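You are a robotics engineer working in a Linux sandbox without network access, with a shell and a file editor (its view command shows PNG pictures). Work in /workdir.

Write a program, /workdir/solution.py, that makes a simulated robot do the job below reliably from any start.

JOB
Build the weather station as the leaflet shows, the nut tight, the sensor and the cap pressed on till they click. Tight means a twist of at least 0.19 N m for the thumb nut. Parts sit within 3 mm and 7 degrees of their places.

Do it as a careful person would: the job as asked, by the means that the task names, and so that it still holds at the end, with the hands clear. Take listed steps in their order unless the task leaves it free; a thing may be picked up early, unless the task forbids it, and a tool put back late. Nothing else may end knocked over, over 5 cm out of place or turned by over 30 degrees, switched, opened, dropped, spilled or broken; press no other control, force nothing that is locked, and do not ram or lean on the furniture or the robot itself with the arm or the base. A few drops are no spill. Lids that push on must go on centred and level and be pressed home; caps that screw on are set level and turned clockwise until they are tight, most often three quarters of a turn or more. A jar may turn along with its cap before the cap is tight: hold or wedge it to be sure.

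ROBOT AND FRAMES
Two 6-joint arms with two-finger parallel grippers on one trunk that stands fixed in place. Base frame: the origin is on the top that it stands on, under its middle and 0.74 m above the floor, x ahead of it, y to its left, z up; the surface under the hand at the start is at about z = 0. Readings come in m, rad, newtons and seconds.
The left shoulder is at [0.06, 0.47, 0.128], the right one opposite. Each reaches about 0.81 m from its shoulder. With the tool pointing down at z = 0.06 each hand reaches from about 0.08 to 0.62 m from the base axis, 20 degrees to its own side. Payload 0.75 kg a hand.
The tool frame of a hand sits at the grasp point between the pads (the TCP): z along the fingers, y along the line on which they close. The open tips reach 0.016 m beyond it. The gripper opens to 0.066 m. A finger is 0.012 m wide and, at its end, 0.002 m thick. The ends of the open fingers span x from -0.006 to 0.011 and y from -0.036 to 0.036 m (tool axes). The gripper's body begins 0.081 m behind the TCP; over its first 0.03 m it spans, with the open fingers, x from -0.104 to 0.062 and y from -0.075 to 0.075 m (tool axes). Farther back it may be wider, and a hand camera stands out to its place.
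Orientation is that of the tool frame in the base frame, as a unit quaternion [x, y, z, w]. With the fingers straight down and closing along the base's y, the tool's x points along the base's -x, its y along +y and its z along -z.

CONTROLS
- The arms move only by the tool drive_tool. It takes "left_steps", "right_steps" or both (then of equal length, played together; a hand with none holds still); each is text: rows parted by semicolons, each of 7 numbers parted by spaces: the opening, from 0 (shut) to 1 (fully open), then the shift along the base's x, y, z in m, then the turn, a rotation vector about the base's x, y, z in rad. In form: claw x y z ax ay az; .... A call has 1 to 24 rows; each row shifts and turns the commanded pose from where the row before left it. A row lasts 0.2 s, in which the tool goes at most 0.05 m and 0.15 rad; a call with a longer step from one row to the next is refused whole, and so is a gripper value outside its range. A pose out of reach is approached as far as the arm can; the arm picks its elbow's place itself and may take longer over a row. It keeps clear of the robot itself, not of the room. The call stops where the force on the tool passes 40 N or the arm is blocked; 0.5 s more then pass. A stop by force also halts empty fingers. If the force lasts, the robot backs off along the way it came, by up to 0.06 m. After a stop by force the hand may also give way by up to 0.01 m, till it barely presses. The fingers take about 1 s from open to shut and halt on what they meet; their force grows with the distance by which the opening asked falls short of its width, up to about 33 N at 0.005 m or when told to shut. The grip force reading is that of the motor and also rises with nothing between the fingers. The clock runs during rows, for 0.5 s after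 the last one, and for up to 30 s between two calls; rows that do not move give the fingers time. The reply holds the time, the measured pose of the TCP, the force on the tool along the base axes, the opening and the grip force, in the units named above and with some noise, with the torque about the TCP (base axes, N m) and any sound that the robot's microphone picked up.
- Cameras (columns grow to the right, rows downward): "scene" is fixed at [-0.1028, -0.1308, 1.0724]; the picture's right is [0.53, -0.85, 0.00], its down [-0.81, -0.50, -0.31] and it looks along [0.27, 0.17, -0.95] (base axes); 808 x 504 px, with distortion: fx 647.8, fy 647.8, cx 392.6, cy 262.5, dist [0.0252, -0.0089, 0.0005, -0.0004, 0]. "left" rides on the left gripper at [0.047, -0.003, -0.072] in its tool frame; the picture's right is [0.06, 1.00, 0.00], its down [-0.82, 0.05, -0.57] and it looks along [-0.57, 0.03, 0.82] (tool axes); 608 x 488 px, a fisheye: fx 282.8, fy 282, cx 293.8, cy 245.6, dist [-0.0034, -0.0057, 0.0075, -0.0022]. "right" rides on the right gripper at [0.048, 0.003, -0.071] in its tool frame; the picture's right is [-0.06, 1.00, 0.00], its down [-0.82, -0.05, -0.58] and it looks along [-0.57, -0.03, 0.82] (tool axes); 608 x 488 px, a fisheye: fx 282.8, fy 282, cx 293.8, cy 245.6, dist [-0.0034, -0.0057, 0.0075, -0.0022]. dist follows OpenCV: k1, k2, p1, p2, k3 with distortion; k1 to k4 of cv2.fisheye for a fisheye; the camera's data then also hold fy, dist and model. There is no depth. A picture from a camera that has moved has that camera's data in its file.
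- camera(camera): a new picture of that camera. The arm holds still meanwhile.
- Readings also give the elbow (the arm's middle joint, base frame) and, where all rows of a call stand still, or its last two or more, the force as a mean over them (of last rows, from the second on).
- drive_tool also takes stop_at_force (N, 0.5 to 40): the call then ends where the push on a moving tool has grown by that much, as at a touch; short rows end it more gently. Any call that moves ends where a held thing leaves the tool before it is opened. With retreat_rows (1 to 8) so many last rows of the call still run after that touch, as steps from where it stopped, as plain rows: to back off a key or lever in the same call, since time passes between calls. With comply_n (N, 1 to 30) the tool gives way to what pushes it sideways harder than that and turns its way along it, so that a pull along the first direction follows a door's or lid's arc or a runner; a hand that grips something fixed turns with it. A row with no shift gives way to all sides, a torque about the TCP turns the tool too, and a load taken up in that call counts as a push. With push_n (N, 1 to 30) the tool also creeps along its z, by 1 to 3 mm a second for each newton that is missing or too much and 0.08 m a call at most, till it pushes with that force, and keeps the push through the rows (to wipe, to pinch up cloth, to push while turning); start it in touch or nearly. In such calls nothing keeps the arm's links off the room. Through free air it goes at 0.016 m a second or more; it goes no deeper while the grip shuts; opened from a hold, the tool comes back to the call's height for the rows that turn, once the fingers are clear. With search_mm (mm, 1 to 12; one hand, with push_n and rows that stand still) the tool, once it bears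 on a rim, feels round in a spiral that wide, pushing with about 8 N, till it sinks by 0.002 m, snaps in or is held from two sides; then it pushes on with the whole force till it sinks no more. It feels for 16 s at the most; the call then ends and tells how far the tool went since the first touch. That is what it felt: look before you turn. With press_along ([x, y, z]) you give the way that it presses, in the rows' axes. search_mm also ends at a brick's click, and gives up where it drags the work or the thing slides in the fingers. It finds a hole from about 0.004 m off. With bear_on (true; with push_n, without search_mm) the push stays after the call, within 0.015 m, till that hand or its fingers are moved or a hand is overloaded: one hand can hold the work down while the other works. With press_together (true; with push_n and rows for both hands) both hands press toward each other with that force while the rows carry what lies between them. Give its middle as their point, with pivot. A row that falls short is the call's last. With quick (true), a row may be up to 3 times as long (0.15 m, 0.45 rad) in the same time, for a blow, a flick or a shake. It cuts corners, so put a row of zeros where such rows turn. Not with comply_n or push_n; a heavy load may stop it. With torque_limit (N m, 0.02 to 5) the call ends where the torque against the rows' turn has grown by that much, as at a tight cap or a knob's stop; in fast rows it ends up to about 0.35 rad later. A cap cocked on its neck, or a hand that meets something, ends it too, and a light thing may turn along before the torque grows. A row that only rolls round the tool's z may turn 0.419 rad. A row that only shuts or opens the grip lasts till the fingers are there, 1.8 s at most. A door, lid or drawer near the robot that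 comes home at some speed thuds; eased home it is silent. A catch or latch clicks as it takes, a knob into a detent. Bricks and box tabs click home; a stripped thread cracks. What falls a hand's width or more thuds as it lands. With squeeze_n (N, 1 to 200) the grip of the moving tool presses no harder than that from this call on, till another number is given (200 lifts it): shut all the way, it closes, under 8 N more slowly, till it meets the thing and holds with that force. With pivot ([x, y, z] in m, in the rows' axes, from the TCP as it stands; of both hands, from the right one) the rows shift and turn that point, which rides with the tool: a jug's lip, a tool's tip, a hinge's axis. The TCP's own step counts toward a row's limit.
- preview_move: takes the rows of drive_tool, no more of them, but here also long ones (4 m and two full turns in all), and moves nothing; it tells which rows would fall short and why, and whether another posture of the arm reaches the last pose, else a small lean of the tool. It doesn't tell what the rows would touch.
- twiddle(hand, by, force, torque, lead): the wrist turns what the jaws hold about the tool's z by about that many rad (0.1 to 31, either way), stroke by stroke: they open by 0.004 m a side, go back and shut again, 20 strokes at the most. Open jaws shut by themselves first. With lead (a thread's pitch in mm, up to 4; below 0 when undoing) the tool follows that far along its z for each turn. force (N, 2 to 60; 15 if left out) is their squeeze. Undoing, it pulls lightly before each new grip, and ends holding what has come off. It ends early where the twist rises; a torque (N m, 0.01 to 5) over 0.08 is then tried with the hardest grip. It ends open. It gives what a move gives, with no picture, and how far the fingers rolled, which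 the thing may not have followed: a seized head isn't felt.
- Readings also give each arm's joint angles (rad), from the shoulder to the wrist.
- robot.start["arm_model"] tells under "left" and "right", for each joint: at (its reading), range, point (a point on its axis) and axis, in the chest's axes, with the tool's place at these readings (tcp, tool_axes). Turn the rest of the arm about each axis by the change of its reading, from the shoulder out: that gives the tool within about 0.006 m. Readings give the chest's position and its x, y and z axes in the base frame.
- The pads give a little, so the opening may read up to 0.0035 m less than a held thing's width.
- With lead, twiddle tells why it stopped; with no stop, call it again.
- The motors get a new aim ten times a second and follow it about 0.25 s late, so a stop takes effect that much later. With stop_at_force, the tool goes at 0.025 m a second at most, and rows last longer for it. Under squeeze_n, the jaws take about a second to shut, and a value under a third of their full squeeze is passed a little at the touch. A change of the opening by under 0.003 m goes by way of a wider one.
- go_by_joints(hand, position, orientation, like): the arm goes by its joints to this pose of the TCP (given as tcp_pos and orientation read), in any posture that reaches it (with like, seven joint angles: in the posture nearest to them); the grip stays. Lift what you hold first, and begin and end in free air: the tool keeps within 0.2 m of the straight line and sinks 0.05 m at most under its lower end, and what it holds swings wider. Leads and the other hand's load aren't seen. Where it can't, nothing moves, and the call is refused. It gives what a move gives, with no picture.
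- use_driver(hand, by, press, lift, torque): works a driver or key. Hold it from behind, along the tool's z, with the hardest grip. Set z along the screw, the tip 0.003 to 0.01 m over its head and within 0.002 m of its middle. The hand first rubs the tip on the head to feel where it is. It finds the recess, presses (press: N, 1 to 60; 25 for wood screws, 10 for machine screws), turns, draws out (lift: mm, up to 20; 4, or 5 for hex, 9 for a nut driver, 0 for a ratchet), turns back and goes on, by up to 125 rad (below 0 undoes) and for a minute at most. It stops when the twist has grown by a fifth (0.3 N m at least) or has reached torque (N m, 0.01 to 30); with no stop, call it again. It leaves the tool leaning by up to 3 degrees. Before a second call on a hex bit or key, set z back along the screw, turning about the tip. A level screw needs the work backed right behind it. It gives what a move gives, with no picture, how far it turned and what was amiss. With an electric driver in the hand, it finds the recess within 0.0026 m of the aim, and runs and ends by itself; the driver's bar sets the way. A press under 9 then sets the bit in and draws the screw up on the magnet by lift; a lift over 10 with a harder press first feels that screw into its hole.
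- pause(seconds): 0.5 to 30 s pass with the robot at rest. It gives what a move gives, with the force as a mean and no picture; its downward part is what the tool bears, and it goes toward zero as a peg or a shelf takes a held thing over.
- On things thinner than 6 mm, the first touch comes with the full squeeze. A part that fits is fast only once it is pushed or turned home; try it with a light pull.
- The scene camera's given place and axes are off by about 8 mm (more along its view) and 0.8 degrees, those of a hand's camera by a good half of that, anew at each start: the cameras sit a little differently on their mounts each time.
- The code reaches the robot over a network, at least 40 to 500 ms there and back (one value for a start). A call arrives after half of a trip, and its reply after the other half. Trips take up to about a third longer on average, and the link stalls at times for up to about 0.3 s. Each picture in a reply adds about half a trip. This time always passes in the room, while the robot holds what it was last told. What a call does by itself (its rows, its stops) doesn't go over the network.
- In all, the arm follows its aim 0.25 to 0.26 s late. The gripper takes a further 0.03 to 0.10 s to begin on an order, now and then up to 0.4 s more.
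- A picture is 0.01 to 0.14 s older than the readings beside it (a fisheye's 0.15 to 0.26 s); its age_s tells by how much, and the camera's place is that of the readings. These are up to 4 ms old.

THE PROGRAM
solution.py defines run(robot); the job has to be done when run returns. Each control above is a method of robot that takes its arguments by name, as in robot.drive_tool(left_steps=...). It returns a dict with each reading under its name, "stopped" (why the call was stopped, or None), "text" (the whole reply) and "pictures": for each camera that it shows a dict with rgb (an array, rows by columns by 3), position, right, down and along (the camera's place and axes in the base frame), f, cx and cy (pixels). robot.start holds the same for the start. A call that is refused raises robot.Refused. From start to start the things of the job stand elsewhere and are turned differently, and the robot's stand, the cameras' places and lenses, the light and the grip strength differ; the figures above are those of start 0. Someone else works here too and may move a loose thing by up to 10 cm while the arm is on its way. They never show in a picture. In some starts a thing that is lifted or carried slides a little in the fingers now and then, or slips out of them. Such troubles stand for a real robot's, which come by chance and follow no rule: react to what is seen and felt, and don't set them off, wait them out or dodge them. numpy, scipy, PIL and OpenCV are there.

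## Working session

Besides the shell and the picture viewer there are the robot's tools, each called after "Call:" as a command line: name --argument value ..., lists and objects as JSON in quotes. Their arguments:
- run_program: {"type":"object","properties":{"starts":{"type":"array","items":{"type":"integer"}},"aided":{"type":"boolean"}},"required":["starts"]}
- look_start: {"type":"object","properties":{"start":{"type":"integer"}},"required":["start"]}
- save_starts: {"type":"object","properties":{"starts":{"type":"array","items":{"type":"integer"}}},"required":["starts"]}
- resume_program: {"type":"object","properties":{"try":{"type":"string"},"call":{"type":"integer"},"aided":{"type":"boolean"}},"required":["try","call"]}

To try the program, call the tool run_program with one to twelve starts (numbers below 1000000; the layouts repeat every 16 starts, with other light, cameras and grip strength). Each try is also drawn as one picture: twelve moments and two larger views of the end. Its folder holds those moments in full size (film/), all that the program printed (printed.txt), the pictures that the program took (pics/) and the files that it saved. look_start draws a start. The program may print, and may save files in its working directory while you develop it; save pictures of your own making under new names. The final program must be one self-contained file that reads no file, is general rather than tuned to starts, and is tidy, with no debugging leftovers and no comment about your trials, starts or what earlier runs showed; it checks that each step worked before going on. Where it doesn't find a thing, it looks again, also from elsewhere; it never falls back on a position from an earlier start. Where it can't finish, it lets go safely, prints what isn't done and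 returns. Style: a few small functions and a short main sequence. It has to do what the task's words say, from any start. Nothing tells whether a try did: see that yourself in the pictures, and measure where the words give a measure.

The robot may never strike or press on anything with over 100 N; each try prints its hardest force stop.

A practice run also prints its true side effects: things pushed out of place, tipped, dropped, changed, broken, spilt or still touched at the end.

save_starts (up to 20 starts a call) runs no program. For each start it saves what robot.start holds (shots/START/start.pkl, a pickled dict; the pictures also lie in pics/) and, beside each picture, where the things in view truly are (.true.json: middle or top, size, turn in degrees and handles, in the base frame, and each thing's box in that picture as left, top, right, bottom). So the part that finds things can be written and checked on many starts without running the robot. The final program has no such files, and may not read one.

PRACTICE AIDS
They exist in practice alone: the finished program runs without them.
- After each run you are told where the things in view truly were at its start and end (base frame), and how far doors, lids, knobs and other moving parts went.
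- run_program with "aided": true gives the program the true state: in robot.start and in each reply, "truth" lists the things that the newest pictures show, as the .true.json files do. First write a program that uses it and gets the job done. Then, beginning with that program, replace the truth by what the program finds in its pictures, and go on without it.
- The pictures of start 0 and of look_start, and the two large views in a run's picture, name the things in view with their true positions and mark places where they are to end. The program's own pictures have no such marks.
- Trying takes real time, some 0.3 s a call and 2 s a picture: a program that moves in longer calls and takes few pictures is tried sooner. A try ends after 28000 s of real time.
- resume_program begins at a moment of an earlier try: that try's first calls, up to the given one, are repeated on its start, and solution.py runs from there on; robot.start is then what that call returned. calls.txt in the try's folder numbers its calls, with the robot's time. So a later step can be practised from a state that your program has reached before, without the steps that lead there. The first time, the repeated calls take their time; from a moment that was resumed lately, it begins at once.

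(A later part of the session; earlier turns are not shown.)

```bash
cd /workdir && tail -n +118 src/30_shapes.py; cat src/40* src/42* src/45*
```

```text
    "hub": [Solid("orange", lathe((26, 0), (26, 21))), disc("hole", 3.15, 21),
            *[Solid("hole", spun(box((13.4, 20.6), (-3.6, 3.6), (21, 21.02)), k * 120 * DEG * Z)) for k in range(3)]],
    "cap": [Solid("red", lathe((6.7, 0), (6.7, 21), (1.7, 24), sides=24))],
    "cup": [Solid("black", BOWL + [43.2, 2.2, 0]), Solid("black", box((-6, 6), (-6, 6), (-6.8, 6.7), 0.6)),
            Solid("black", box((-3.3, 3.3), (-3.3, 3.3), (-21.4, 0), 0.5)), Solid("black", box((0, 29), (-2.5, 2.5), (-2.1, 2.1)))],
    "board": [Solid("wood", box((-120, 120), (-75, 75), (0, 11))), Solid("wood", box((-102, -86), (-43, -33), (11, 19)), False),
              *[Solid("wood", box((x - 9, x + 9), (y - 9, y + 9), (11, 27)), False) for x, y in BLOCKS],
              *[Solid("hole", box((x - 3.7, x + 3.7), (y - 3.7, y + 3.7), (27, 27.02))) for x, y in BLOCKS]],
    "leaflet": [Solid("white", spun(box((-210, 210), (0, 3), (0, 297)), -LEAFLET_LEAN * X)),
                Solid("table", np.vstack([box((-205, 205), (15, 193), (0,)), box((-205, 205), (140, 193), (250,))]), False)],
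    "post": [Solid("dark", lathe((56, 0), (56, 25), sides=16), False),
             *[Solid("dark", lathe((25, z), (25, z + 200), sides=12), False) for z in (0, 200, 400)]],
    "stand": [Solid("dark", lathe((110, 0), (110, 12), sides=16), False), Solid("dark", box((-200, 0), (-60, 60), (0, 45)), False),
              Solid("dark", lathe((72, 0), (72, 70), (55, 150), sides=12), False)],
    "barred": [Solid("table", box((-200, 107), (-74, 74), (-50, 99), 16), False),
               Solid("table", lathe((97, 0), (110, 35), (110, 65), (97, 100), (70, 135), sides=24), False)],
    "unseen": [Solid("table", box((80, 380), (-60, 180), (0, 172)), False), Solid("table", box((-150, 600), (-550, 550), (0, 35)), False),
               Solid("table", np.vstack([box((330, 700), (-330, 420), (0,)), box((465, 700), (-330, 420), (265,))]), False)],
}


# ---------------------------------------------------------------- fitting outlines

BRIGHT = np.ones(3) / 3
SHADES = {"white": [BRIGHT, -0.6 * BRIGHT], "metal": [BRIGHT, -BRIGHT], "crease": [BRIGHT, -BRIGHT],
          "black": [-BRIGHT, 0.6 * BRIGHT], "grey": [-BRIGHT], "hole": [-BRIGHT],
          "green": [(-1.1, 1, -0.3)], "red": [(1, -1.3, 0)], "orange": [(1, -0.3, -0.9)], "blue": [(-1.2, 0, 1)],
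          "yellow": [(0.5, 0.5, -1.1), BRIGHT / 2], "wood": [(0.9, 0.3, -1)]}


def hidden(view, points, bodies, own=None):
    """Which points lie behind another piece, or before one of their own piece's colour."""
    result = np.zeros(len(points), bool)
    for body in bodies:
        into = inverse(body.pose)
        eye, local = apply(into, view.camera[:3, 3]), apply(into, points)
        for solid in body.shape:
            if solid is not own:
                result |= solid.entered(eye, local) < (1e9 if own and solid.colour == own.colour else 1)
    return result


def visible_outline(view, body, bodies):
    """For each traced piece: its visible outline points, their normals, edges, a pixel's size and the edges' pixels."""
    eye = view.camera[:3, 3]
    for solid in body.shape:
        if solid.traced:
            points, outward, along = solid.outline(apply(inverse(body.pose), eye))
            points, outward, along = apply(body.pose, points), outward @ body.pose[:3, :3].T, along @ body.pose[:3, :3].T
            pixel = length(points - eye) / view.focal
            probe = points + (1.5 * outward + 5 * unit(eye - points)) * pixel[:, None]
            keep = view.shows(view.pixels(points)) & ~hidden(view, probe, bodies + view.hands, solid)
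            size = np.minimum(length(np.cross(along, unit(points - eye))) / pixel, 6)
            if keep.any():
                yield solid, points[keep], outward[keep], along[keep], pixel[keep], size[keep]


def edges_across(view, colour, points, outward, along, pixel, reach):
    """Along each point's normal, by half pixels: where the colour ends, in pixels outward, and how sharply, or 0."""
    steps = np.arange(-reach - 1, reach + 1.1, 0.5)
    line = points[:, None] + outward[:, None] * (pixel[:, None] * steps)[..., None]
    colours = np.mean([sample(view.rgb, view.pixels(line + along[:, None] * s)) for s in (-0.3, 0.3)], axis=0)
    colours = cv2.GaussianBlur(colours, (5, 1), 1.1)
    drop = np.max((colours[:, :-2] - colours[:, 2:]) @ np.transpose(SHADES[colour]), axis=2)
    before, peak, after = drop[:, :-2], drop[:, 1:-1], drop[:, 2:]
    fine = np.clip(0.25 * (before - after) / np.minimum(before - 2 * peak + after, -1e-6), -0.25, 0.25)
    return steps[2:-2] + fine, peak * (peak >= np.maximum(np.maximum(before, after), 0))


def clearness(sharpness):
    return np.clip((sharpness - 2) / 6, 0, 1)


def best_shift(views, body, bodies, spread):
    """The shift of the body that puts most of its outline on edges in each of the views."""
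    stride = max(0.8 * MM, spread.max() / 5)
    shifts = np.stack(np.meshgrid(*[np.arange(-n, n + 1) * stride for n in np.ceil(2.5 * spread / stride)]), axis=-1).reshape(-1, 3)
    odds = length(shifts / spread)
    shifts, scores = shifts[odds < 3], -0.02 * len(views) * odds[odds < 3] ** 2
    for view in views:
        votes, total = 0, 20
        for solid, points, outward, along, pixel, size in visible_outline(view, body, bodies):
            reach = int(length(shifts).max() / pixel.min()) + 2
            sharpness = edges_across(view, solid.colour, points, outward, along, pixel, reach)[1]
            worth = clearness(sharpness) + 0.5 * clearness(sharpness / 4)
            worth = sum(cv2.dilate(worth, np.ones((1, 2 * round(k * stride / pixel.mean()) + 1))) for k in (1, 2)) / 2
            index = np.rint(shifts @ (2 * outward.T / pixel)).astype(int) + 2 * reach
            votes, total = votes + worth[np.arange(len(points)), index] @ size, total + size.sum()
        scores += votes / total
    return shifts[np.argmax(scores)]


def outline_misses(view, body, bodies, reach):
    """Per outline point: its miss in pixels, the edge's clearness, its length and its slopes for a step of the body."""
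    rows = [np.zeros((0, 9))]
    for solid, points, outward, along, pixel, size in visible_outline(view, body, bodies):
        span = np.clip(round(reach / pixel.mean()), 2, 25)
        misses, sharpness = edges_across(view, solid.colour, points, outward, along, pixel, span)
        best = np.arange(len(points)), np.argmax(np.sqrt(sharpness) * np.exp(-0.7 * (misses / span) ** 2), axis=1)
        slopes = np.hstack([outward, np.cross(points - body.pose[:3, 3], outward)]) / pixel[:, None]
        rows.append(np.column_stack([misses[best], clearness(sharpness[best]), size, slopes]))
    rows = np.vstack(rows)
    return rows[:, 0], rows[:, 1], rows[:, 2], rows[:, 3:]


def best_spin(views, body, bodies, span):
    """The body's pose, spun about its z by up to span degrees, that puts most of its outline on edges."""
    prior, scores = body.pose, {}
    for angle in range(-span, span + 1, 3):
        body.pose = prior @ turned(angle * DEG * Z)
        miss, clear, size = map(np.concatenate, zip(*(outline_misses(view, body, bodies, 1.5 * MM)[:3] for view in views)))
        scores[angle] = size @ (clear / (1 + (miss / 2) ** 2) - 0.4) - 25 * abs(angle) / span
    return prior @ turned(max(scores, key=scores.get) * DEG * Z)


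def fit(views, spreads, others=(), reach=None, play=MM):
    """Moves bodies till their outlines lie on the pictures' edges, and notes how much of each does.

    spreads gives for each body how far off its pose may be, along and about the base's axes.
    Edges are sought within reach, else by a vote. Each camera but the last may give way by about play.
    """
    bodies = list(spreads)
    priors, cameras = [body.pose for body in bodies], [view.camera for view in views]
    plays = [[play if view is not views[-1] else 1e-6] * 3 for view in views]
    stiffness = np.concatenate([*spreads.values(), *plays]) ** -2.0
    for body in () if reach else bodies:
        body.pose = shifted(body.pose, best_shift(views, body, bodies + list(others), spreads[body][:3]))
    for span in np.r_[np.geomspace(reach or 2 * MM, 0.8 * MM, 5), 0.6 * MM, 0.6 * MM]:
        strayed = [step_between(prior, body.pose) for prior, body in zip(priors, bodies)]
        strayed += [view.camera[:3, 3] - camera[:3, 3] for camera, view in zip(cameras, views)]
        system, pull = np.diag(stiffness), -stiffness * np.concatenate(strayed)
        for b, body in enumerate(bodies):
            good = seen = 0
            for v, view in enumerate(views):
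                miss, clear, size, slopes = outline_misses(view, body, bodies + list(others), span)
                scale = max(0.8, 0.5 * span * view.focal / length(body.pose[:3, 3] - view.camera[:3, 3]))
                slopes = np.hstack([slopes, -slopes[:, :3]])
                weighted = slopes.T * (0.3 * clear * size / (1 + (miss / scale) ** 2) ** 2 / scale)
                index = np.r_[6 * b + np.arange(6), 6 * len(bodies) + 3 * v + np.arange(3)]
                system[np.ix_(index, index)] += weighted @ slopes
                pull[index] += weighted @ miss
                good, seen = good + np.sum(size * clear * (abs(miss) < 1.2)), seen + size.sum()
            body.match = good / max(seen, 15)
            body.seen = seen  #dev
        change = np.linalg.solve(system, pull)
        for body, step in zip(bodies, change[:6 * len(bodies)].reshape(-1, 6)):
            body.pose = stepped(body.pose, step)
        for view, step in zip(views, change[6 * len(bodies):].reshape(-1, 3)):
            view.camera = shifted(view.camera, step)


def seek(views, body, spread, others, pivot=None):
    """Fits the body. Unless it matches well, it tries a wider range and turns about the pivot's z for a clearly better fit."""
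    prior, cameras = body.pose, [view.camera for view in views]

    def fit_from(start):
        widening, angle = start
        body.pose = pivot @ turned(angle * DEG * Z) @ inverse(pivot) @ prior if angle else prior
        for view, camera in zip(views, cameras):
            view.camera = camera
        fit(views, {body: widening * spread}, others)
        return body.match - 0.1 * (start != (1, 0)) - 0.001 * abs(angle)

    scores = {}
    for start in [(1, 0), (3, 0)] + [(1, sign * angle) for angle in (8, 16, 26, 36) for sign in (1, -1) if pivot is not None]:
        scores[start] = fit_from(start)
        if scores[start] > 0.74:
            return
    fit_from(max(scores, key=scores.get))


def spread(across, up, lean, spin):
    """How far off a pose may be, in mm and degrees."""
    return np.array([across * MM, across * MM, up * MM, lean * DEG, lean * DEG, spin * DEG])


# ---------------------------------------------------------------- finding things on the table

CELL = 1.6 * MM
TABLE_GRID = np.stack(np.meshgrid(np.arange(-0.18, 0.74, CELL), np.arange(-0.58, 0.58, CELL), indexing="ij"), axis=-1)
PAINT = {"table": (170, 170, 170), "metal": (165, 165, 165), "white": (222, 217, 217), "crease": (222, 217, 217), "grey": (110, 110, 110),
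         "black": (40, 40, 40), "hole": (60, 50, 45), "green": (75, 150, 95), "yellow": (205, 170, 80),
         "blue": (70, 120, 205), "red": (195, 65, 65), "orange": (230, 145, 70), "wood": (220, 200, 165)}
HUES = np.float32([[0.33, 0.33, 0.33], [1.6, -1.6, 0], [0.6, 0.6, -1.2]])
UPRIGHT, ON_FACE, ON_SIDE, UPSIDE_DOWN = np.eye(3), turn(90 * DEG * X), turn(90 * DEG * Y), turn(180 * DEG * X)


def rests(axes, yaws=(0,)):
    return [turn(yaw * DEG * Z) @ axes for yaw in yaws]


ALL_ROUND = range(0, 360, 30)
RESTS = {"board": rests(UPRIGHT, range(-108, -71, 3)),
         "foot": rests(UPRIGHT, range(0, 360, 20)),
         "louvre": rests(UPRIGHT),
         "roof": rests(UPRIGHT),
         "hub": rests(UPRIGHT, range(0, 120, 20)),
         "cup": [axes for lying in (turn(-10.5 * DEG * Y) @ ON_FACE, turn(4 * DEG * Y) @ ON_FACE.T) for axes in rests(lying, range(0, 360, 12))],
         "bearing": rests(UPRIGHT),
         "nut": rests(UPRIGHT),
         "cap": rests(UPRIGHT) + rests(ON_FACE, ALL_ROUND),
         "sensor": rests(UPRIGHT, range(0, 180, 30)) + rests(ON_FACE, ALL_ROUND)}
PARTS = {"foot": 1, "louvre": 4, "roof": 1, "hub": 1, "cup": 3, "bearing": 1, "nut": 1, "cap": 1, "sensor": 1}
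TALL = ("post", "stand", "leaflet")
BOARD_TOP = 11 * MM
NOWHERE = pose([9, 9, 0])


def in_hues(image):
    return cv2.GaussianBlur((np.float32(image) - np.float32(PAINT["table"])) @ HUES.T, (0, 0), 0.7)


def table_maps(views, things):
    """The table seen from above, made of the three best views of each place: their median, and the darkest, without glints."""
    layers = np.full((3, *TABLE_GRID.shape[:2], 3), PAINT["table"], np.uint8)
    worths, size = np.zeros(layers.shape[:3], np.float32), TABLE_GRID.shape[1::-1]
    coarse = cv2.resize(TABLE_GRID, (size[0] // 5, size[1] // 5))
    coarse = np.dstack([coarse, 13 * MM + BOARD_TOP * on_board(coarse, things, 12 * MM)])
    for view in views:
        pixels, ways = cv2.resize(np.float32(view.pixels(coarse)), size), view.camera[:3, 3] - coarse
        seen = sample(view.open_area([thing for thing in things if thing.kind in TALL], 4), pixels)
        worth, colours = cv2.resize(np.float32(ways[..., 2] / length(ways) ** 1.5), size) * seen, sample(view.rgb, pixels)
        ground = np.median(colours[worth >= 0.5 * worth.max()][::9], axis=0)
        colours = cv2.transform(colours, np.diag(PAINT["table"] / np.maximum(ground, 30)))
        cells = np.nonzero(worth > worths.min(axis=0))
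        slot = worths[:, *cells].argmin(axis=0)
        layers[slot, *cells], worths[slot, *cells] = colours[cells], worth[cells]
    best = np.take_along_axis(layers, worths.argmax(axis=0)[None, ..., None], axis=0)
    layers = np.float32(np.sort(np.where((worths > 0.6 * worths.max(axis=0))[..., None], layers, best), axis=0))
    wood = on_board(TABLE_GRID, things)
    if wood.any():
        layers[:, wood] *= PAINT["table"] / np.median(layers[1, wood], axis=0)
    return [in_hues(layers[1]), in_hues(layers[0])]


def on_board(points, things, margin=0.0):
    result = np.zeros(points.shape[:-1], bool)
    for board in of_kind(things, "board"):
        result |= np.all(abs((points[..., :2] - board.pose[:2, 3]) @ board.pose[:2, :2]) < np.array([0.12, 0.075]) + margin, axis=-1)
    return result


def of_kind(things, *kinds):
    return [thing for thing in things if thing.kind in kinds]


def without(things, *bodies):
    return [thing for thing in things if thing not in bodies]


def lost(things):
    return [thing for thing in things if thing.pose is NOWHERE]


def top_view(body, glare):
    """How the body looks in the table's map, washed out by this much glare, and the cell of its origin in that picture."""
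    corners = body.corners()[:, :2] / CELL
    rim = 4 + 0.04 * body.radius / CELL
    low, high = np.floor(corners.min(axis=0) - rim).astype(int), np.ceil(corners.max(axis=0) + rim).astype(int)
    image = np.full((*(high - low) * 4, 3), PAINT["table"], np.uint8)
    for solid in sorted(body.shape, key=lambda solid: apply(body.pose, solid.corners)[:, 2].max()):
        points = (apply(body.pose, solid.corners)[:, :2] / CELL - low) * 4 + 1.5
        paint = [value + glare * (255 - value) * (solid.colour != "hole") for value in PAINT[solid.colour]]
        cv2.fillConvexPoly(image, cv2.convexHull(points[:, ::-1].round().astype(np.int32)), paint)
    return in_hues(cv2.resize(image, None, fx=0.25, fy=0.25, interpolation=cv2.INTER_AREA)), -low


def likely_poses(chart, kind, glare):
    """Poses at which the map looks like a thing of this kind, each with its score."""
    for axes in RESTS[kind]:
        template, origin = top_view(Body(kind, pose(axes=axes)), glare)
        size, evened = template.shape[1::-1], 0.3 if kind == "board" else 0.9
        template -= evened * template.mean(axis=(0, 1))
        mean, square = (cv2.blur(image, size, anchor=(0, 0)) for image in (chart, chart * chart))
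        power, chart_power = np.mean(template ** 2) * 3, (square - evened * (2 - evened) * mean * mean) @ np.ones(3, np.float32)
        score = cv2.matchTemplate(chart, template, cv2.TM_CCORR) / np.prod(size)
        score /= np.sqrt(power * (chart_power + 0.25 * power))[:len(score), :score.shape[1]]
        for _ in range(PARTS.get(kind, 1) + 3):
            _, best, _, cell = cv2.minMaxLoc(score)
            cv2.circle(score, cell, min(size) // 2, 0, -1)
            yield best, pose([*TABLE_GRID[tuple(origin + cell[::-1])], 0], axes)


def best_views(views, body, things, count):
    middle = body.middle()
    clear = [view for view in views if view.shows(view.pixels(middle), 12) and not hidden(view, middle[None], view.hands + things)[0]]
    return sorted(clear, key=lambda view: length(view.camera[:3, 3] - middle) - 0.5 * view.camera[2, 3])[:count]


def resting(kind, frame, things):
    """The pose of a thing of this kind at this place, set down on the table or the board."""
    body = Body(kind, frame)
    return shifted(frame, (BOARD_TOP * on_board(body.middle(), things) - body.corners()[:, 2].min()) * Z)


def clashes(body, things):
    return any(length((thing.middle() - body.middle())[:2]) < 0.7 * max(thing.shape[0].radius, body.shape[0].radius)
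               for thing in of_kind(things, *PARTS))


def refit(views, body, others):
    """Fits the body, near its pose, in the views that show it best, and tells how well it matches."""
    near = [thing for thing in others if length(thing.middle() - body.middle()) < 0.2]
    flat = body.kind in ("board", "foot")
    views = best_views(views, body, near, 8 if flat else 5)
    fit(views, {body: spread(6, 5, 0.5 if flat else 12, 15)}, near, reach=(14 if body.kind == "board" else 7) * MM, play=0.3 * MM)
    for view in views:
        view.locate()
    return body.match


def find(views, charts, body, others, glare):
    """Tries the places where the maps look most like the lost body till its outline fits."""
    peaks = sorted((peak for chart in charts for peak in likely_poses(chart, body.kind, glare)), key=lambda peak: -peak[0])
    tried = [(0.55, NOWHERE)]
    for _, frame in peaks:
        body.pose = resting(body.kind, frame, others)
        if len(tried) < 30 and tried[-1][0] < 0.85 and not clashes(body, others):
            tried.append((refit(views, body, others), body.pose))
    body.match, body.pose = max(tried, key=lambda entry: entry[0])


def take_stock(views, things):
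    """Keeps the parts that are still where they were, and looks for the others."""
    for part in without(of_kind(things, *PARTS), *lost(things)):
        if refit(views, part, without(things, part)) < 0.55:
            part.pose = NOWHERE
    for kinds in (["board"], PARTS):
        if sought := lost(of_kind(things, *kinds)):
            charts = table_maps(views, things)
            for glare, body in itertools.product((0, 0.75), sought):
                if body.pose is NOWHERE:
                    find(views, charts, body, without(things, body), glare)


def find_leaflet(points):
    """The leaflet is the sloping plane that most points over the table lie on."""
    points = points[(abs(points[:, 2] - 0.16) < 0.12) & (length(points[:, :2] - [0.45, 0]) < 0.5)]
    normals = np.array([turn(yaw * DEG * Z) @ turn(-LEAFLET_LEAN * X) @ -Y for yaw in range(-180, 180, 2)])
    counts = np.array([np.histogram(points @ normal, 100, (-1, 1))[0] for normal in normals])
    best, depth = np.unravel_index(counts.argmax(), counts.shape)
    guess = np.array([*-normals[best, :2], 0.02 * depth - 0.99]) / normals[best, 2]
    slopes, lying = plane_through(points, np.geomspace(0.04, 0.005, 6), guess)
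    axes = turn((bearing_of(slopes) - np.pi / 2) * Z)
    middle = np.quantile(points[lying] @ axes[:, 0], [0.002, 0.998]).mean()
    return Body("leaflet", pose(axes @ [middle, -slopes[2] / length(slopes[:2]), 0], axes))


# ---------------------------------------------------------------- free space

ROOMY = 25 * MM
PALM = np.array([[52, 0, -80, 16], [32, 0, -87, 13], [-12, 0, -118, 33], [-52, 0, -126, 17], [0, 0, -158, 43], [0, 0, -200, 43],
                 *[[x, y, -94, 20] for x in (-11, 7) for y in (-28, 0, 28)],
                 *[[x, y, -88, 22] for x in (-11, 7) for y in (-61, 61)],
                 *[[x, y, z, 19] for x, z in ((-77, -120), (-97, -111)) for y in (-10, 10)]]) * MM
FINGER = np.array([[0.3, 1.8, 13, 2.4], [6.5, 1.8, 13, 2.4], [-1.5, 4, 5, 4.3], [6.7, 4, 5, 4.3], [-4.5, 7, -7, 6.5], [7.7, 7, -7, 6.5],
                   [-8, 11, -22, 9.5], [9, 11, -22, 9.5], [-13, 17, -44, 15], [10, 17, -44, 15], [-2, 17, -66, 19]]) * MM


def hand_balls(gap):
    """Balls (x, y, z, radius) that fill the hand, in the tool's axes."""
    finger = FINGER + [0, gap / 2, 0, 0]
    return np.vstack([finger, finger * [1, -1, 1, 1], PALM])


def placed(frame, balls):
    return np.column_stack([apply(frame, balls[:, :3]), balls[:, 3]])


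def rod(start, end, radii):
    return np.column_stack([np.linspace(start, end, len(radii)), np.array(radii) * MM])


def link_balls(hand, q):
    root, _, elbow, wrist, _, _ = chain(hand, q)[1]
    return np.vstack([rod(root, elbow, [75, 55, 45, 45, 50, 60]), rod(elbow, wrist, [60, 58, 50, 35, 35, 42, 45, 45])[1:-1]])


def ball_gap(first, second):
    return (cdist(first[:, :3], second[:, :3]) - first[:, 3:] - second[:, 3]).min(initial=ROOMY)


def body_gaps(balls, bodies):
    """The distance of each ball from the table and the bodies, up to ROOMY."""
    gaps = np.minimum(ROOMY, balls[:, 2] - balls[:, 3])
    apart = cdist([body.pose[:3, 3] for body in bodies], balls[:, :3]) - balls[:, 3]
    for body, distances in zip(bodies, apart):
        near = distances < body.radius + ROOMY
        if near.any():
            gaps[near] = np.minimum(gaps[near], body.distance(balls[near, :3]) - balls[near, 3])
    return gaps


def between(start, end, stride=0.05):
    return np.linspace(start, end, int(length((end - start) * [1, 1, 0.8, 0.5, 0.5, 0.3]) / stride) + 2)[1:]


def find_way(room, start, end):
    """Joint angles to pass on a way from start to end; room(q) tells how much room the arm has at q."""
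    ends = [(q, room(q)) for q in (start, end)]

    def free(way, wanted):
        return all(room(q) > min(wanted, *(have + 0.04 * length(q - at) - 3 * MM for at, have in ends)) for q in way)

    if free(between(start, end), 0.9 * ROOMY):
        return [end]
    trees = [[start]], [[end]]
    for boldness in np.linspace(0, 1, 200):
        via = start + (end - start) * np.clip(DICE.uniform(-0.3, 1.3), 0, 1)
        via = np.clip(via + DICE.normal([0, -0.6, -0.2, 0, 0, 0], [1, 0.7, 1, 1, 1, 1]) * (0.25 + 0.6 * boldness), *EASY_RANGE)
        wanted, reached = (0.9 - 0.5 * boldness) * ROOMY, []
        for tree in trees if free([via], wanted) else ():
            nearest = sorted(tree, key=lambda way: length(way[-1] - via) + 0.5 * len(way))[:2]
            way = next((way for way in nearest if free(between(way[-1], via), wanted)), None)
            if way:
                tree.append(way + [via])
                reached.append(way)
        if len(reached) == 2:
            return reached[0][1:] + [via] + reached[1][::-1]
    return None
```

```bash
cd /workdir && cat src/50* src/55*
```

```text
# ---------------------------------------------------------------- driving an arm

OPEN = 66 * MM
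STILL = np.zeros(6)
BEARING = 20  # An upward force over this, in N, is more than the joints' friction: the hand bears on something.


def pointing(yaw, tilt=0.0, roll=0.0):
    """The axes of a tool that points down, then leans by tilt toward the heading yaw."""
    return turn(yaw * Z) @ turn((np.pi - tilt) * Y) @ turn(roll * Z)


class Arm:
    """One arm. Its joints sag and stick, so it keeps count of its command and aims beyond its goals."""
    SAG = np.array([0, 2.75, 2.35, 10, 5, 0]) * 1e-3
    STICK = np.array([2.0, 2.8, 6.8, 2.3, 3.0, 2.0]) * 1e-3
    STICK_UNDER_WEIGHT = np.array([0, 1.55, 0, 0, 0, 0]) * 1e-3
    SOFTNESS = np.array([5, 4.2, 4.2, 15, 10, 50]) * 1e-3

    def __init__(self, robot, hand, things):
        self.robot, self.hand, self.things = robot, hand, things
        self.model, self.barred = ArmModel(hand), Body("barred", pose(shoulder(hand) * (X + Y)))
        self.other = self.held = self.grip = self.taken_from = None
        self.opening, self.width, self.trim, self.heard, self.whim = OPEN, 0, np.zeros(6), "", 0
        self.note(robot.start)
        self.aim = chain(hand, self.felt)[0]
        self.stated_mount = inverse(chain(hand, self.q)[0]) @ stated_camera(robot.start["pictures"][hand])

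    def note(self, reply):
        """Takes in the readings. The joints' torques tell what angles the motors are asked for: felt."""
        read = pose(reply[f"{self.hand}_tcp_pos"], Rotation.from_quat(reply[f"{self.hand}_orientation"]).as_matrix())
        self.stand_at(joints_for(self.hand, read))
        self.gap, self.force = reply[f"{self.hand}_finger_gap"], np.array(reply[f"{self.hand}_wrist_force"])
        _, points, axes = chain(self.hand, self.q)
        torques = np.cross(axes, points[3] - points) @ self.force + axes @ reply[f"{self.hand}_ft_torque"]
        self.twist = -torques[5]  #dev
        self.heard += reply.get("heard") or ""
        self.felt = self.beyond(self.q, 0) - self.trim - self.SOFTNESS * torques

    def clicked(self):
        return self.heard.rfind("snap") > self.heard.rfind("pop")

    def grips(self):
        return max(self.width - 5 * MM, 1.5 * MM) < self.gap < self.width + 2 * MM

    def stand_at(self, q):
        self.q, self.tool = q, self.model.tool(q)
        if self.held:
            self.held.pose = self.tool @ self.grip

    def beyond(self, q, senses):
        """The joint angles to ask for so that joints turning in these senses come to rest at q."""
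        weight = weight_torques(*chain(self.hand, q))
        return q + self.trim - self.SAG * weight + senses * (self.STICK + self.STICK_UNDER_WEIGHT * abs(weight))

    def drive(self, steps, **options):
        """Plays these rows. A stop changes the commands of both arms."""
        rows = [" ".join(f"{value:.6f}" for value in (min(self.opening / OPEN, 1), *step)) for step in steps]
        self.aim = functools.reduce(stepped, steps, self.aim)
        for first in range(0, len(rows), 24):
            reply = self.robot.drive_tool(**{f"{self.hand}_steps": ";".join(rows[first:first + 24])}, **options)
            self.note(reply)
            self.other.note(reply)
            if reply["stopped"] or "out of reach" in reply["text"]:
                for arm in (self, self.other):
                    arm.aim, arm.trim = chain(arm.hand, arm.felt)[0], np.zeros(6)
                break
        return reply

    def open_to(self, opening):
        self.opening = opening
        self.drive([STILL, STILL])

    def follow(self, way, pace=45 * MM, free=True):
        """Passes these joint angles and slackens the command, lest the joints creep on. Free ways trim the aim."""
        senses = np.tanh(np.diff([self.q, *way], axis=0) / 0.002)
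        aims, steps = [joints_for(self.hand, self.aim), *map(self.beyond, way, senses)], []
        for start, end in zip(aims, aims[1:]):
            for count in itertools.count(2):
                tools = [chain(self.hand, q)[0] for q in np.linspace(start, end, count)]
                part = np.array([step_between(a, b) for a, b in zip(tools, tools[1:])])
                if length(part[:, :3]).max() < pace and length(part[:, 3:]).max() < 3 * pace:
                    steps += list(part)
                    break
        slacken = step_between(tools[-1], chain(self.hand, self.beyond(way[-1], 0))[0])
        reply = self.drive(steps + [STILL, STILL, slacken])
        if free and (reply["stopped"] or abs(way[-1] - self.q).max() > 0.2):
            raise Trouble(reply["stopped"] or f"the {self.hand} arm did not get where it was sent")
        drift = joints_for(self.hand, self.aim) - self.felt
        self.trim = np.clip(self.trim + 0.5 * free * abs(senses[-1]) * (way[-1] - self.q), drift - 0.006, drift + 0.006)

    def slide(self, *tools, pace=10 * MM, free=True):
        """Goes to these poses in straight lines."""
        way = []
        for start, end in zip((self.tool, *tools), tools):
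            step = step_between(start, end)
            shares = np.linspace(0, 1, int(length(step[:3]) / (16 * MM) + length(step[3:]) / 0.2) + 2)[1:]
            way += [self.model.joints(stepped(start, share * step)) for share in shares]
        if abs(np.diff([self.q, *way], axis=0)).max() > 0.8:
            raise Trouble(f"the {self.hand} arm cannot follow a straight line there")
        self.follow(way, pace, free)

    def settle(self, tool, across, up, point=np.zeros(3)):
        """Corrects till this point of the tool is where the pose puts it, with as few of the coarse joints as will do."""
        allowed = np.array([across, across, up, *[1.2 * DEG] * 3])
        for _ in range(8):
            miss = step_between(self.tool @ pose(point), tool @ pose(point)) / allowed
            say("settle", (miss * allowed)[:3] / MM, (miss * allowed)[3:] / DEG)  #dev
            if max(length(miss[:2]), *abs(miss[2:])) < 1:
                return
            if self.force[2] > BEARING:
                return self.press(0)
            _, points, axes = chain(self.hand, self.q)
            slopes = np.hstack([np.cross(axes, apply(self.tool, point) - points), axes]) / allowed
            for coarse in ((0, 0, 0), (0, 0, 1), (1, 0, 0), (0, 1, 0), (0, 1, 1), (1, 1, 1)):
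                change = np.linalg.lstsq(slopes.T * [*coarse, 1, 1, 1], miss)[0]
                if length(miss - change @ slopes) < 0.7:
                    break
            self.follow([self.q + change])

    def press(self, force):
        """Has the fingertips, held up where they are, press down with this force."""
        _, points, axes = chain(self.hand, self.q)
        self.follow([self.q - force * self.SOFTNESS * np.cross(axes, apply(self.tool, PAD) - points)[:, 2]], 10 * MM, free=False)

    def roll_to(self, angle, stride=0.38, **options):
        count = int(abs(angle - self.q[5]) / stride) + 1
        return self.drive([np.r_[0, 0, 0, self.aim[:3, 2] * (angle - self.q[5]) / count]] * count, **options)

    def balls(self, q=None, gap=None):
        """The balls that fill the hand with what it holds, and those of the links."""
        q = self.q if q is None else q
        balls = hand_balls(self.gap if gap is None else gap)
        if self.held:
            balls = np.vstack([balls, placed(self.grip, self.held.balls())])
        return placed(self.model.tool(q), balls), link_balls(self.hand, q)

    def own_room(self, q, hand, links):
        """How far the hand is from its upper arm, and from the room round the stand that the robot bars to an open hand."""
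        read = placed(chain(self.hand, q)[0], hand_balls(OPEN))
        return min(ball_gap(hand, links[:8]), np.min(self.barred.distance(read[:, :3]) - read[:, 3]))

    def room(self, q, others=np.zeros((0, 4))):
        """How far the arm is at these joint angles from the things, the other balls, itself and the axis of its stand."""
        hand, links = self.balls(q)
        whole, wrist = np.vstack([hand, links[3:]]), chain(self.hand, q)[1][3] - shoulder(self.hand)
        return min(body_gaps(whole, without(self.things, self.held)).min(), ball_gap(whole, others),
                   self.own_room(q, hand, links), wrist @ heading(q[0]) - 40 * MM)

    def strain(self, tools, gap, bodies):
        """How awkward a way through these poses is among these bodies: 0 with room all round, infinite if it cannot be taken."""
        roughly, worst = np.array([joints_for(self.hand, tool) for tool in tools]), 0
        if slack(roughly) < -0.2 or abs(np.diff(roughly, axis=0)).max() > 0.9:
            return np.inf
        for tool in tools:
            q = self.model.joints(tool, 2)
            hand, links = placed(tool, hand_balls(min(gap, OPEN))), link_balls(self.hand, q)
            whole = np.vstack([hand, links[3:]])
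            gaps, far = body_gaps(whole, bodies), np.minimum(abs((whole[:, :3] - tool[:3, 3]) @ tool[:3, 2] - 13 * MM), 0.1)
            ease = min(slack(q) / 0.35, (self.own_room(q, hand, links) - 3 * MM) / (20 * MM), 1)
            if ease < 0 or np.any(gaps < 0.06 * far - 1.5 * MM):
                return np.inf
            worst = max(worst, np.sum(np.maximum(1 - gaps / (3 * MM + 0.2 * far), 0) ** 2) + 3 * (1 - ease) ** 2)
        return worst + self.whim * DICE.random()

    def way_to(self, q, others):
        return find_way(lambda at: self.room(at, others), self.q, q)

    def travel(self, tool):
        """Goes to this pose by a free way; the other arm steps aside if it has to."""
        q = self.model.joints(tool)
        others = np.vstack(self.other.balls())
        way = self.way_to(q, others) if ball_gap(np.vstack(self.balls(q)), others) > 10 * MM else None
        if way is None and not self.other.held:
            self.other.withdraw()
            way = self.way_to(q, np.vstack(self.other.balls()))
        if way is None or slack(q) < -0.1:
            raise Trouble(f"the {self.hand} arm finds no free way")
        self.follow(way)

    def withdraw(self):
        """Goes back to the arm's own side."""
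        way = self.way_to(self.model.joints(survey_pose(self.hand, *REST)), np.vstack(self.other.balls()))
        if way is None:
            raise Trouble(f"the {self.hand} arm finds no way back")
        self.follow(way)

    def sweep(self, tools):
        """The balls that fill the arm at these poses."""
        return np.vstack([balls for tool in tools for balls in self.balls(self.model.joints(tool), OPEN)])

    def claim(self, tools):
        """Has the other arm keep clear of these poses."""
        if ball_gap(self.sweep(tools), np.vstack(self.other.balls())) < 15 * MM:
            self.other.withdraw()

    def look(self):
        reply = self.robot.camera(camera=self.hand)
        picture, self.heard = reply["pictures"][self.hand], self.heard + (reply.get("heard") or "")
        self.stand_at(joints_for(self.hand, stated_camera(picture) @ inverse(self.stated_mount)))
        view = View(picture, self.model, self.q, self.gap)
        view.hands.append(fingers(self.other.tool, self.other.gap))
        view.n = self.robot.n  #dev
        return view


def stated_camera(picture):
    axes = Rotation.from_matrix(np.transpose([picture["right"], picture["down"], picture["along"]]))
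    return pose(picture["position"], axes.as_matrix())


def slack(q):
    """How far the joints are from the ends of their ranges."""
    return min((q - JOINT_RANGE[0]).min(), (JOINT_RANGE[1] - q).min())


# ---------------------------------------------------------------- looking

# Poses of the left tool: x, y, z, then yaw, tilt and roll in degrees. The right tool takes their mirror images.
REST = (0.27, 0.38, 0.24, 10, 0, 0)
SURVEY = [(0.30, 0.30, 0.25, 0, 0, 0), (0.30, 0.44, 0.22, -15, -10, 0), (0.30, 0.42, 0.13, 55, 35, 0),
          (0.22, 0.31, 0.22, 135, -15, 0), (0.07, 0.22, 0.23, 120, -20, 0), (-0.02, 0.20, 0.24, 130, 5, 0),
          (0.10, 0.21, 0.24, 20, 10, 0), (0.19, 0.15, 0.25, 60, -25, 0), (0.27, 0.05, 0.25, 20, 25, 0),
          (0.33, 0.19, 0.26, 10, -22, 0), (0.30, 0.14, 0.29, 35, 70, 75), (0.29, 0.15, 0.29, 75, 65, -70),
          (0.27, 0.15, 0.25, 115, 20, 0), (0.30, 0.24, 0.24, -50, 15, 0), (0.22, 0.29, 0.15, 20, 30, 0)]
STEADY = spread(3, 1, 0.6, 4)
HUB_SEAT = 140.7


def survey_pose(hand, x, y, z, yaw, tilt, roll):
    return pose([x, y * SIDE[hand], z], pointing(-SIDE[hand] * yaw * DEG, tilt * DEG, SIDE[hand] * roll * DEG))


def withdraw_both(arms):
    for arm in sorted(arms, key=lambda arm: -arm.tool[1, 3] * SIDE[arm.hand]):
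        arm.withdraw()


def look_all_round(arms, stray):
    """Views of the whole table, from places that lie by about stray off the usual ones."""
    views = []
    withdraw_both(arms)
    for arm, row in itertools.product(arms, SURVEY):
        tool = stepped(survey_pose(arm.hand, *row), DICE.normal(0, stray, 6) * [1, 1, 0.3, 3, 3, 6])
        q = arm.model.joints(tool)
        if slack(q) > -0.1 and arm.room(q) > 10 * MM:
            arm.travel(tool)
            views.append(arm.look())
    return views


def get_bearings(arms, views):
    """Calibrates the arms, and puts the leaflet in the place of the unseen room."""
    things, models, matches = arms[0].things, [arm.model for arm in arms], match_views(views)
    if calibrate(models, views, matches) > 0.002:
        raise Trouble("the cameras could not be calibrated")
    level(models, views, landmarks(views, matches))
    things[:] = without(things, *of_kind(things, "unseen")) + [find_leaflet(landmarks(views, matches))]
    for arm in arms:
        arm.stand_at(arm.q)


def survey(arms):
    """Finds all that is on the table; for what it misses it looks once more, from other places."""
    things = arms[0].things
    for _ in range(2):
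        first = bool(of_kind(things, "unseen"))
        views = look_all_round(arms, 0 if first else 25 * MM)
        if first:
            get_bearings(arms, views)
        take_stock(views, things)
        say("stock", *[f"{b.kind} {b.match:.2f} {(b.pose[:3, 3] / MM).round()}" for b in of_kind(things, "board", *PARTS)])  #dev
        if not lost(things):
            break
    for rotor in of_kind(things, "rotor"):
        rotor.pose = like(raised(the(things, "foot").pose, HUB_SEAT * MM), rotor.pose, "rotor")


def the(things, kind):
    thing = of_kind(things, kind)[0]
    if thing.pose is NOWHERE:
        raise Trouble(f"the {kind} is nowhere to be seen")
    return thing


def viewpoint(point, azimuth, elevation, distance, squint):
    """The tool's pose whose camera sees the point from this direction, by squint off the line of the fingers."""
    axes = pointing(azimuth + np.pi, np.pi / 2 - elevation - squint)
    eye = point + distance * (np.cos(elevation) * heading(azimuth) + np.sin(elevation) * Z)
    return pose(eye - axes @ CAMERA_MOUNT["left"][:3, 3], axes)


def eye_of(tool):
    return apply(tool, CAMERA_MOUNT["left"][:3, 3])


def in_sight(eye, points, balls, bodies):
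    """The share of the points that neither the balls nor the bodies hide from the eye."""
    lines = points[:, None] + unit(eye - points)[:, None] * np.arange(5, 130, 4)[:, None] * MM
    probes = np.column_stack([lines.reshape(-1, 3), np.zeros(lines[..., 0].size)])
    gaps = np.minimum((cdist(probes[:, :3], balls[:, :3]) - balls[:, 3]).min(axis=1), body_gaps(probes, bodies))
    return np.mean(gaps.reshape(len(points), -1).min(axis=1) > 0)


def watch(worker, points, tools, elevation):
    """Takes the idle arm to where it sees the points across the worker's own view, clear of the worker's coming poses."""
    arm, middle = worker.other, np.median(points, axis=0)
    sweep, hand = worker.sweep([worker.tool, *tools]), placed(tools[0], hand_balls(worker.gap))
    bodies = without(arm.things, worker.held)
    own = unit(eye_of(tools[0]) - middle)

    def flaw(tool):
        line, sights = eye_of(tool) - middle, unit(apply(inverse(tool @ CAMERA_MOUNT[arm.hand]), points))
        return (2 * (unit(line) @ own) ** 2 + 2 * (np.arcsin(unit(line)[2]) - elevation) ** 2 + 6 * abs(length(line) - 0.14)
                + 0.25 * (tool is not arm.tool) + 5 * max(np.arccos(sights[:, 2].min()) - 0.6, 0))

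    choices = [viewpoint(middle, azimuth * DEG, elevation + rise * DEG, distance, squint * DEG) for azimuth in range(0, 360, 15)
               for rise in (-10, 0, 15) for distance in (0.14, 0.17, 0.21, 0.27) for squint in (5, 25, 45)]
    best, least = None, np.inf
    for tool in sorted([arm.tool] + choices, key=flaw):
        if flaw(tool) < least and slack(joints_for(arm.hand, tool)) > 0.05 and arm.room(arm.model.joints(tool, 2), sweep) > 18 * MM:
            blocked = 1 - in_sight(eye_of(tool), points, np.vstack([hand, placed(tool, hand_balls(arm.gap)[:2 * len(FINGER)])]), bodies)
            best, least = min((best, least), (tool, flaw(tool) + 4 * blocked), key=lambda choice: choice[1])
    say("watch", least, best is arm.tool)  #dev
    if best is None:
        raise Trouble("there is no place to watch from")
    if best is not arm.tool:
        arm.travel(best)


def observe(arm, base, part=None, doubt=STEADY, spin=24):
    """Fits the base, and a part that is on it or in this arm's hand, in new pictures of both hands."""
    views, spreads = [arm.other.look(), arm.look()], {part: doubt, base: STEADY} if part else {base: STEADY}
    priors = {body: body.pose for body in spreads}
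    seek(views, base, STEADY, without(arm.things, base))
    if base.kind == "rotor":
        base.pose = best_spin(views, base, arm.things, spin)
        fit(views, {base: STEADY}, without(arm.things, base), reach=1.5 * MM)
    if part:
        if part is not arm.held:
            part.pose = base.pose @ inverse(priors[base]) @ part.pose
        seek(views, part, doubt, without(arm.things, part), arm.tool @ pose(PAD, ON_FACE) if part is arm.held else None)
        fit(views, spreads, without(arm.things, *spreads), reach=1.5 * MM)
    if missing := [body.kind for body in spreads if body.match < 0.45]:
        for body in spreads:
            body.pose = priors[body]
        raise Trouble(f"the {missing[0]} is not where it should be")
    return views
```

```bash
cd /workdir && cat src/60* src/80* src/90*
```

```text
# ---------------------------------------------------------------- planning grips

PAD, FINGERTIP = np.array([3.4, 0, 11]) * MM, np.array([8.5, 0, 15.3]) * MM
LIFT, SPARE, AWKWARD = 45 * MM, 14 * MM, 3
# A grip is the tool's pose in a part's axes, and width is that of the part between the fingers.
Plan = collections.namedtuple("Plan", "cost grip width arm part goal", defaults=[np.inf] + 5 * [None])


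def spins(stride):
    return np.array([turned(angle * DEG * Z) for angle in range(0, 360, stride)])


def side_grips(width, low, tilts, yaws=range(0, 360, 15), pad=PAD):
    """Grips whose fingertips come down to this height, by tilts with their costs."""
    grips = []
    for (tilt, cost), yaw in itertools.product(tilts.items(), yaws):
        axes = pointing(yaw * DEG, tilt * DEG)
        height = low + 4.2 * np.cos(tilt * DEG) + 5 * np.sin(tilt * DEG)
        grips.append(Plan(cost, pose(height * MM * Z - axes @ pad, axes), width * MM))
    return grips


def cup_grips():
    """Grips that pinch a cup's arm from above and below, from its open side or from its round one."""
    grips = []
    for yaw, roll, depth in itertools.product((-100, -107, -114, 99), (90, -90), (1.5, -1)):
        axes = pointing(yaw * DEG, 90 * DEG, roll * DEG)
        cost = ((abs(yaw) - 90) / 22) ** 2 + 1.5 * (axes[0, 0] > 0) + 2 * (depth < 0)
        grips.append(Plan(cost, pose(16.5 * MM * X - axes @ (PAD - depth * MM * Z), axes), 4.2 * MM))
    return grips


def rough_grips(part):
    """Grips from above on the part's main piece, however it lies, wherever two sides face each other."""
    corners, flattest = apply(part.pose, part.shape[0].corners), min(part.pose[:3, :3].T, key=lambda axis: abs(axis[2]))
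    for yaw, tilt in itertools.product(bearing_of(flattest) + np.arange(0, 360, 15) * DEG, np.r_[-40:60:10] * DEG):
        axes = pointing(yaw, tilt)
        across = corners @ axes[:, 1]
        left, right = (corners[abs(across - end) < 1.2 * MM].mean(axis=0) for end in (across.min(), across.max()))
        grip, width = inverse(part.pose) @ pose((left + right) / 2 + MM * Z - axes @ PAD, axes), np.ptp(across)
        balls = placed(grip, hand_balls(width + SPARE / 2))
        clear = all(np.all(solid.distance(balls[:, :3]) > balls[:, 3]) for solid in part.shape[1:] if solid.bulky)
        if clear and angle_between(unit((right - left) * (X + Y)), axes[:, 1]) < 0.2 and width < OPEN - 8 * MM:
            yield Plan(tilt ** 2, grip, width)


GRIPS = {"sensor": side_grips(14, 10, {40: 0, 50: 0.1, 60: 0.4}, (90, -90)) + side_grips(14, 8, {50: 1, 60: 1}, (90, -90), PAD + 3 * MM * Z),
         "louvre": side_grips(56, 2.5, {35: 0, 20: 0.3, 50: 0.6, 0: 0.8}),
         "roof": side_grips(56, 2.5, {20: 0, 35: 0.1, 0: 0.5, 50: 0.6}),
         "nut": side_grips(25.4, 5.5, {20: 0, 35: 0.1, 0: 0.2, 50: 0.6}),
         "bearing": side_grips(21.6, 1.2, {15: 0, 0: 0.2, 30: 0.2, 45: 0.6}),
         "hub": side_grips(52, 7, {20: 0, 35: 0.2, 0: 0.3, 50: 0.6}),
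         "cap": side_grips(13.4, 10, {15: 0, 0: 0.2, 35: 0.3, 50: 0.7, 70: 1.5}),
         "cup": cup_grips(),
         "foot": side_grips(5.8, 150, {20: 0, 0: 0.1, 40: 0.2, 60: 0.6}),
         "rotor": side_grips(52, 10, {0: 0, 15: 1}, pad=PAD * Z)}
ALIKE = collections.defaultdict(lambda: spins(15), sensor=spins(180), cup=spins(360))


def like(frame, model, kind):
    """The frame, spun about its z to face as the model does if a thing of this kind is round."""
    return frame @ turned((len(ALIKE[kind]) > 2) * bearing_of(frame[:3, :3].T @ model[:3, 0]) * Z)


def backed(tool, distance):
    return shifted(tool, -distance * tool[:3, 2])


def raised(frame, height):
    return shifted(frame, height * Z)


def over(tool):
    """The pose from which a hand comes in to grip."""
    return raised(backed(tool, 25 * MM), 50 * MM)


def cheapest(plans):
    return min(plans, key=lambda plan: plan.cost, default=Plan())


def takings(arms, part, grips=None):
    """The ways in which the part can be taken, the easiest first."""
    plans, bodies = [], arms[0].things if part.kind == "rotor" else without(arms[0].things, part)
    for plan, arm in itertools.product(grips or GRIPS[part.kind], arms):
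        strain = arm.strain([part.pose @ plan.grip, over(part.pose @ plan.grip)], plan.width + SPARE, bodies)
        plans += [plan._replace(cost=plan.cost + strain, arm=arm, part=part)] if strain < np.inf else []
    return sorted(plans, key=lambda plan: plan.cost)


def plan_move(plans, goals, way_to):
    """The best of these takings for any of the goals, which come with their costs; way_to gives the part's poses on its way."""
    best = Plan()
    for plan, (worth, goal) in itertools.product(plans, goals):
        if plan.cost + worth < best.cost - 0.1:
            strain = plan.arm.strain(way_to(goal) @ plan.grip, plan.width + SPARE, without(plan.arm.things, plan.part))
            best = cheapest([best, plan._replace(cost=plan.cost + worth + strain, goal=goal)])
    return best


def from_above(rise):
    return lambda goal: [raised(goal, height) for height in np.linspace(0, rise, 2 + int(rise / 0.06))]


def straight_from(start, lift):
    return lambda goal: [stepped(raised(start, lift), share * step_between(start, goal)) for share in np.linspace(0, 1, 8)]


def crowding(spots, things):
    """For each spot on the table, how close a thing set down there would be to the others."""
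    gaps = np.array([thing.distance(spots) for thing in things]) - 50 * MM
    return np.sum(np.where(gaps < 8 * MM, np.inf, 3 * np.maximum(1 - gaps / 0.08, 0) ** 2), axis=0)


# ---------------------------------------------------------------- taking and setting down

def take(plan):
    """Comes in on the part, looking at it twice, and grips it."""
    _, grip, width, arm, part, _ = plan
    say("plan", part.kind, arm.hand, float(plan.cost), float(np.arccos(-grip[2, 2]) / DEG), arm.model.joints(part.pose @ grip), arm.model.joints(plan.goal @ grip))  #dev
    arm.width, arm.opening, views = width, width + SPARE, []
    arm.claim([part.pose @ grip, over(part.pose @ grip)])
    arm.travel(over(part.pose @ grip))
    for distance in (35 * MM, 22 * MM):
        views.append(arm.look())
        seek(views, part, spread(3, 1, 2, 6), without(arm.things, part), pose(part.middle()))
        if part.match < 0.55:
            raise Trouble(f"the {part.kind} is no longer where it was")
        arm.slide(backed(part.pose @ grip, distance))
    arm.slide(backed(part.pose @ grip, MM))
    arm.settle(part.pose @ grip, 1.2 * MM, 1.2 * MM, PAD)
    if length(apply(arm.tool, PAD) - apply(part.pose @ grip, PAD)) > 4 * MM:
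        raise Trouble(f"the fingers cannot get at the {part.kind}")
    arm.open_to(0)
    say("gap", arm.gap / MM, float(width / MM))  #dev
    if not arm.grips():
        raise Trouble(f"the fingers missed the {part.kind}")
    arm.held, arm.grip, arm.taken_from = part, inverse(arm.tool) @ part.pose, part.pose
    arm.grip[:3, 3] -= apply(arm.grip @ grip, PAD)[1] * Y


def let_go(arm):
    """Takes the load off the fingers, opens them and draws the hand back."""
    arm.press(0)
    arm.held = None
    arm.open_to(arm.gap + SPARE)
    arm.slide(backed(arm.tool, LIFT))


def set_down(arm, goal):
    part = arm.held
    for height in (4 * MM, -MM):
        arm.slide(raised(goal @ inverse(arm.grip), height), pace=5 * MM, free=False)
    let_go(arm)
    part.pose = goal


def carry(arm, goal, rise=LIFT):
    arm.slide(raised(arm.tool, LIFT if arm.tool[2, 3] < 0.1 else 15 * MM))
    arm.travel(raised(goal @ inverse(arm.grip), rise))


def shift(plan, lift):
    """Moves a thing on a short straight way, just over the others or, with no lift, where it stands."""
    take(plan)
    tools = straight_from(plan.part.pose, lift)(plan.goal) @ inverse(plan.arm.grip)
    plan.arm.taken_from = plan.part.pose if lift else None
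    plan.arm.claim(tools)
    plan.arm.slide(*tools, pace=20 * MM, free=lift > 0)
    set_down(plan.arm, plan.goal) if lift else let_go(plan.arm)
    plan.part.pose = plan.goal


def lay_out(arms, part):
    """Moves an awkwardly placed part into the open, where it is easy to take."""
    others, plans = without(arms[0].things, part), takings(arms, part, [*rough_grips(part), *GRIPS[part.kind]])
    spots = np.array([(x, side * y, 0) for x in np.r_[0.1:0.46:0.03] for y in np.r_[0:0.4:0.03] for side in (1, -1)])
    costs = crowding(spots, others) + 5 * abs(length(spots - the(others, "foot").pose[:3, 3]) - 0.2) + 3 * length(spots - part.middle())
    for plan in plans[:1]:
        costs += 20 * np.maximum(length(spots - shoulder(plan.arm.hand)) - 0.52, 0) + plan.arm.whim * DICE.random(len(spots))
    goals, now = [], part.pose
    for spot, axes in itertools.product(spots[np.argsort(costs)[:20:5]], RESTS[part.kind]):
        part.pose = resting(part.kind, pose(spot, axes), others)
        if (worth := cheapest(takings(arms, part)).cost) < AWKWARD:
            goals += [(worth, part.pose @ spin) for spin in ALIKE[part.kind]]
    part.pose = now
    plan = plan_move(plans, goals, from_above(LIFT))
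    if plan.arm:
        take(plan)
        carry(plan.arm, plan.goal)
        set_down(plan.arm, plan.goal)


def free_hand(arm):
    """Puts back what the hand still holds, unless that is in its place already, and opens it."""
    if arm.held and arm.grips() and arm.taken_from is not None:
        goal, arm.taken_from = arm.taken_from, None
        carry(arm, goal)
        set_down(arm, goal)
    elif arm.opening == 0:
        let_go(arm)


# ---------------------------------------------------------------- the leaflet's steps

MAST_TOP = 172
SLOT = pose(np.array([0, -18.9, 19.5]) * MM)
SOCKETS = [spin @ pose(np.array([17, 0, 27.8]) * MM) for spin in spins(120)]


def on_mast(arms, kind, height, **options):
    return Place(kind, the(arms[0].things, "foot"), [pose(height * MM * Z)], (MAST_TOP - height) * MM, **options)


def mount_sensor(arms):
    place = Place("sensor", the(arms[0].things, "foot"), [SLOT], 5.5 * MM, (10,))
    sensor = put_on(arms, place)
    save(arms, "slot")  #dev
    if not arms[0].clicked():
        press_till_click(arms, sensor, place.base)
    if not arms[0].clicked():
        raise Trouble("the sensor has not clicked")
    join(arms, place.base, sensor)


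def stack(arms, kind, height):
    place = on_mast(arms, kind, height)
    join(arms, place.base, put_on(arms, place))


def mount_nut(arms):
    place = on_mast(arms, "nut", 131.5, leeway=9 * MM)
    nut = put_on(arms, place)
    save(arms, "thread")  #dev
    tighten(arms, nut, place.base)
    join(arms, place.base, nut)


def mount_hub(arms):
    put_on(arms, on_mast(arms, "hub", HUB_SEAT)).kind = "rotor"


def mount_cap(arms):
    place = Place("cap", the(arms[0].things, "rotor"), [pose(23.4 * MM * Z)], 7.9 * MM, (10, 18, 28), 2.2 * MM)
    cap = put_on(arms, place)
    if not arms[0].clicked():
        raise Trouble("the cap has not clicked")
    join(arms, place.base, cap)


def mount_cup(arms):
    rotor = the(arms[0].things, "rotor")
    place = Place("cup", rotor, [seat for seat in SOCKETS if rotor.distance(apply(rotor.pose, seat[None, :3, 3])) > 0], 14.6 * MM)
    join(arms, rotor, put_on(arms, place))


STEPS = [("the sensor", mount_sensor),
         *[(f"louvre {k + 1}", stack, "louvre", 44.2 + 16 * k) for k in range(4)],
         ("the roof", stack, "roof", 108.2),
         ("the nut", mount_nut),
         ("the bearing", stack, "bearing", 138),
         ("the hub", mount_hub),
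         ("the cap", mount_cap),
         *[(f"cup {k + 1}", mount_cup) for k in range(3)]]
TRIES = 6


def make_arms(robot):
    things = [Body("unseen", pose()), Body("post", pose()), *[Body("stand", pose(shoulder(hand) * (X + Y))) for hand in SIDE],
              Body("board", NOWHERE), *[Body(kind, NOWHERE) for kind in PARTS for _ in range(PARTS[kind])]]
    left, right = arms = [Arm(robot, hand, things) for hand in SIDE]
    left.other, right.other = right, left
    return arms


def succeeds(arms, step, *arguments):
    """Carries out a step. After trouble it frees the hands, looks round and tries again in another way."""
    for failures in range(TRIES):
        try:
            for arm in arms:
                arm.whim = 0.5 * failures
                free_hand(arm)
            if failures:
                survey(arms)
            step(arms, *arguments)
            return True
        except (Trouble, arms[0].robot.Refused) as trouble:
            print(f"Trouble: {trouble}"[:150])
            say("TROUBLE", trouble, [f.name for f in traceback.extract_tb(trouble.__traceback__)])  #dev
            save(arms, f"t{Log.me.n}")  #dev
    return False


def run(robot):
    arms, steps = make_arms(robot), list(STEPS)
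    if succeeds(arms, survey):
        while steps and succeeds(arms, *steps[0][1:]):
            steps.pop(0)
    succeeds(arms, withdraw_both)
    print(f"Not done: {', '.join(step[0] for step in steps)}." if steps else "The weather station is built.")
```

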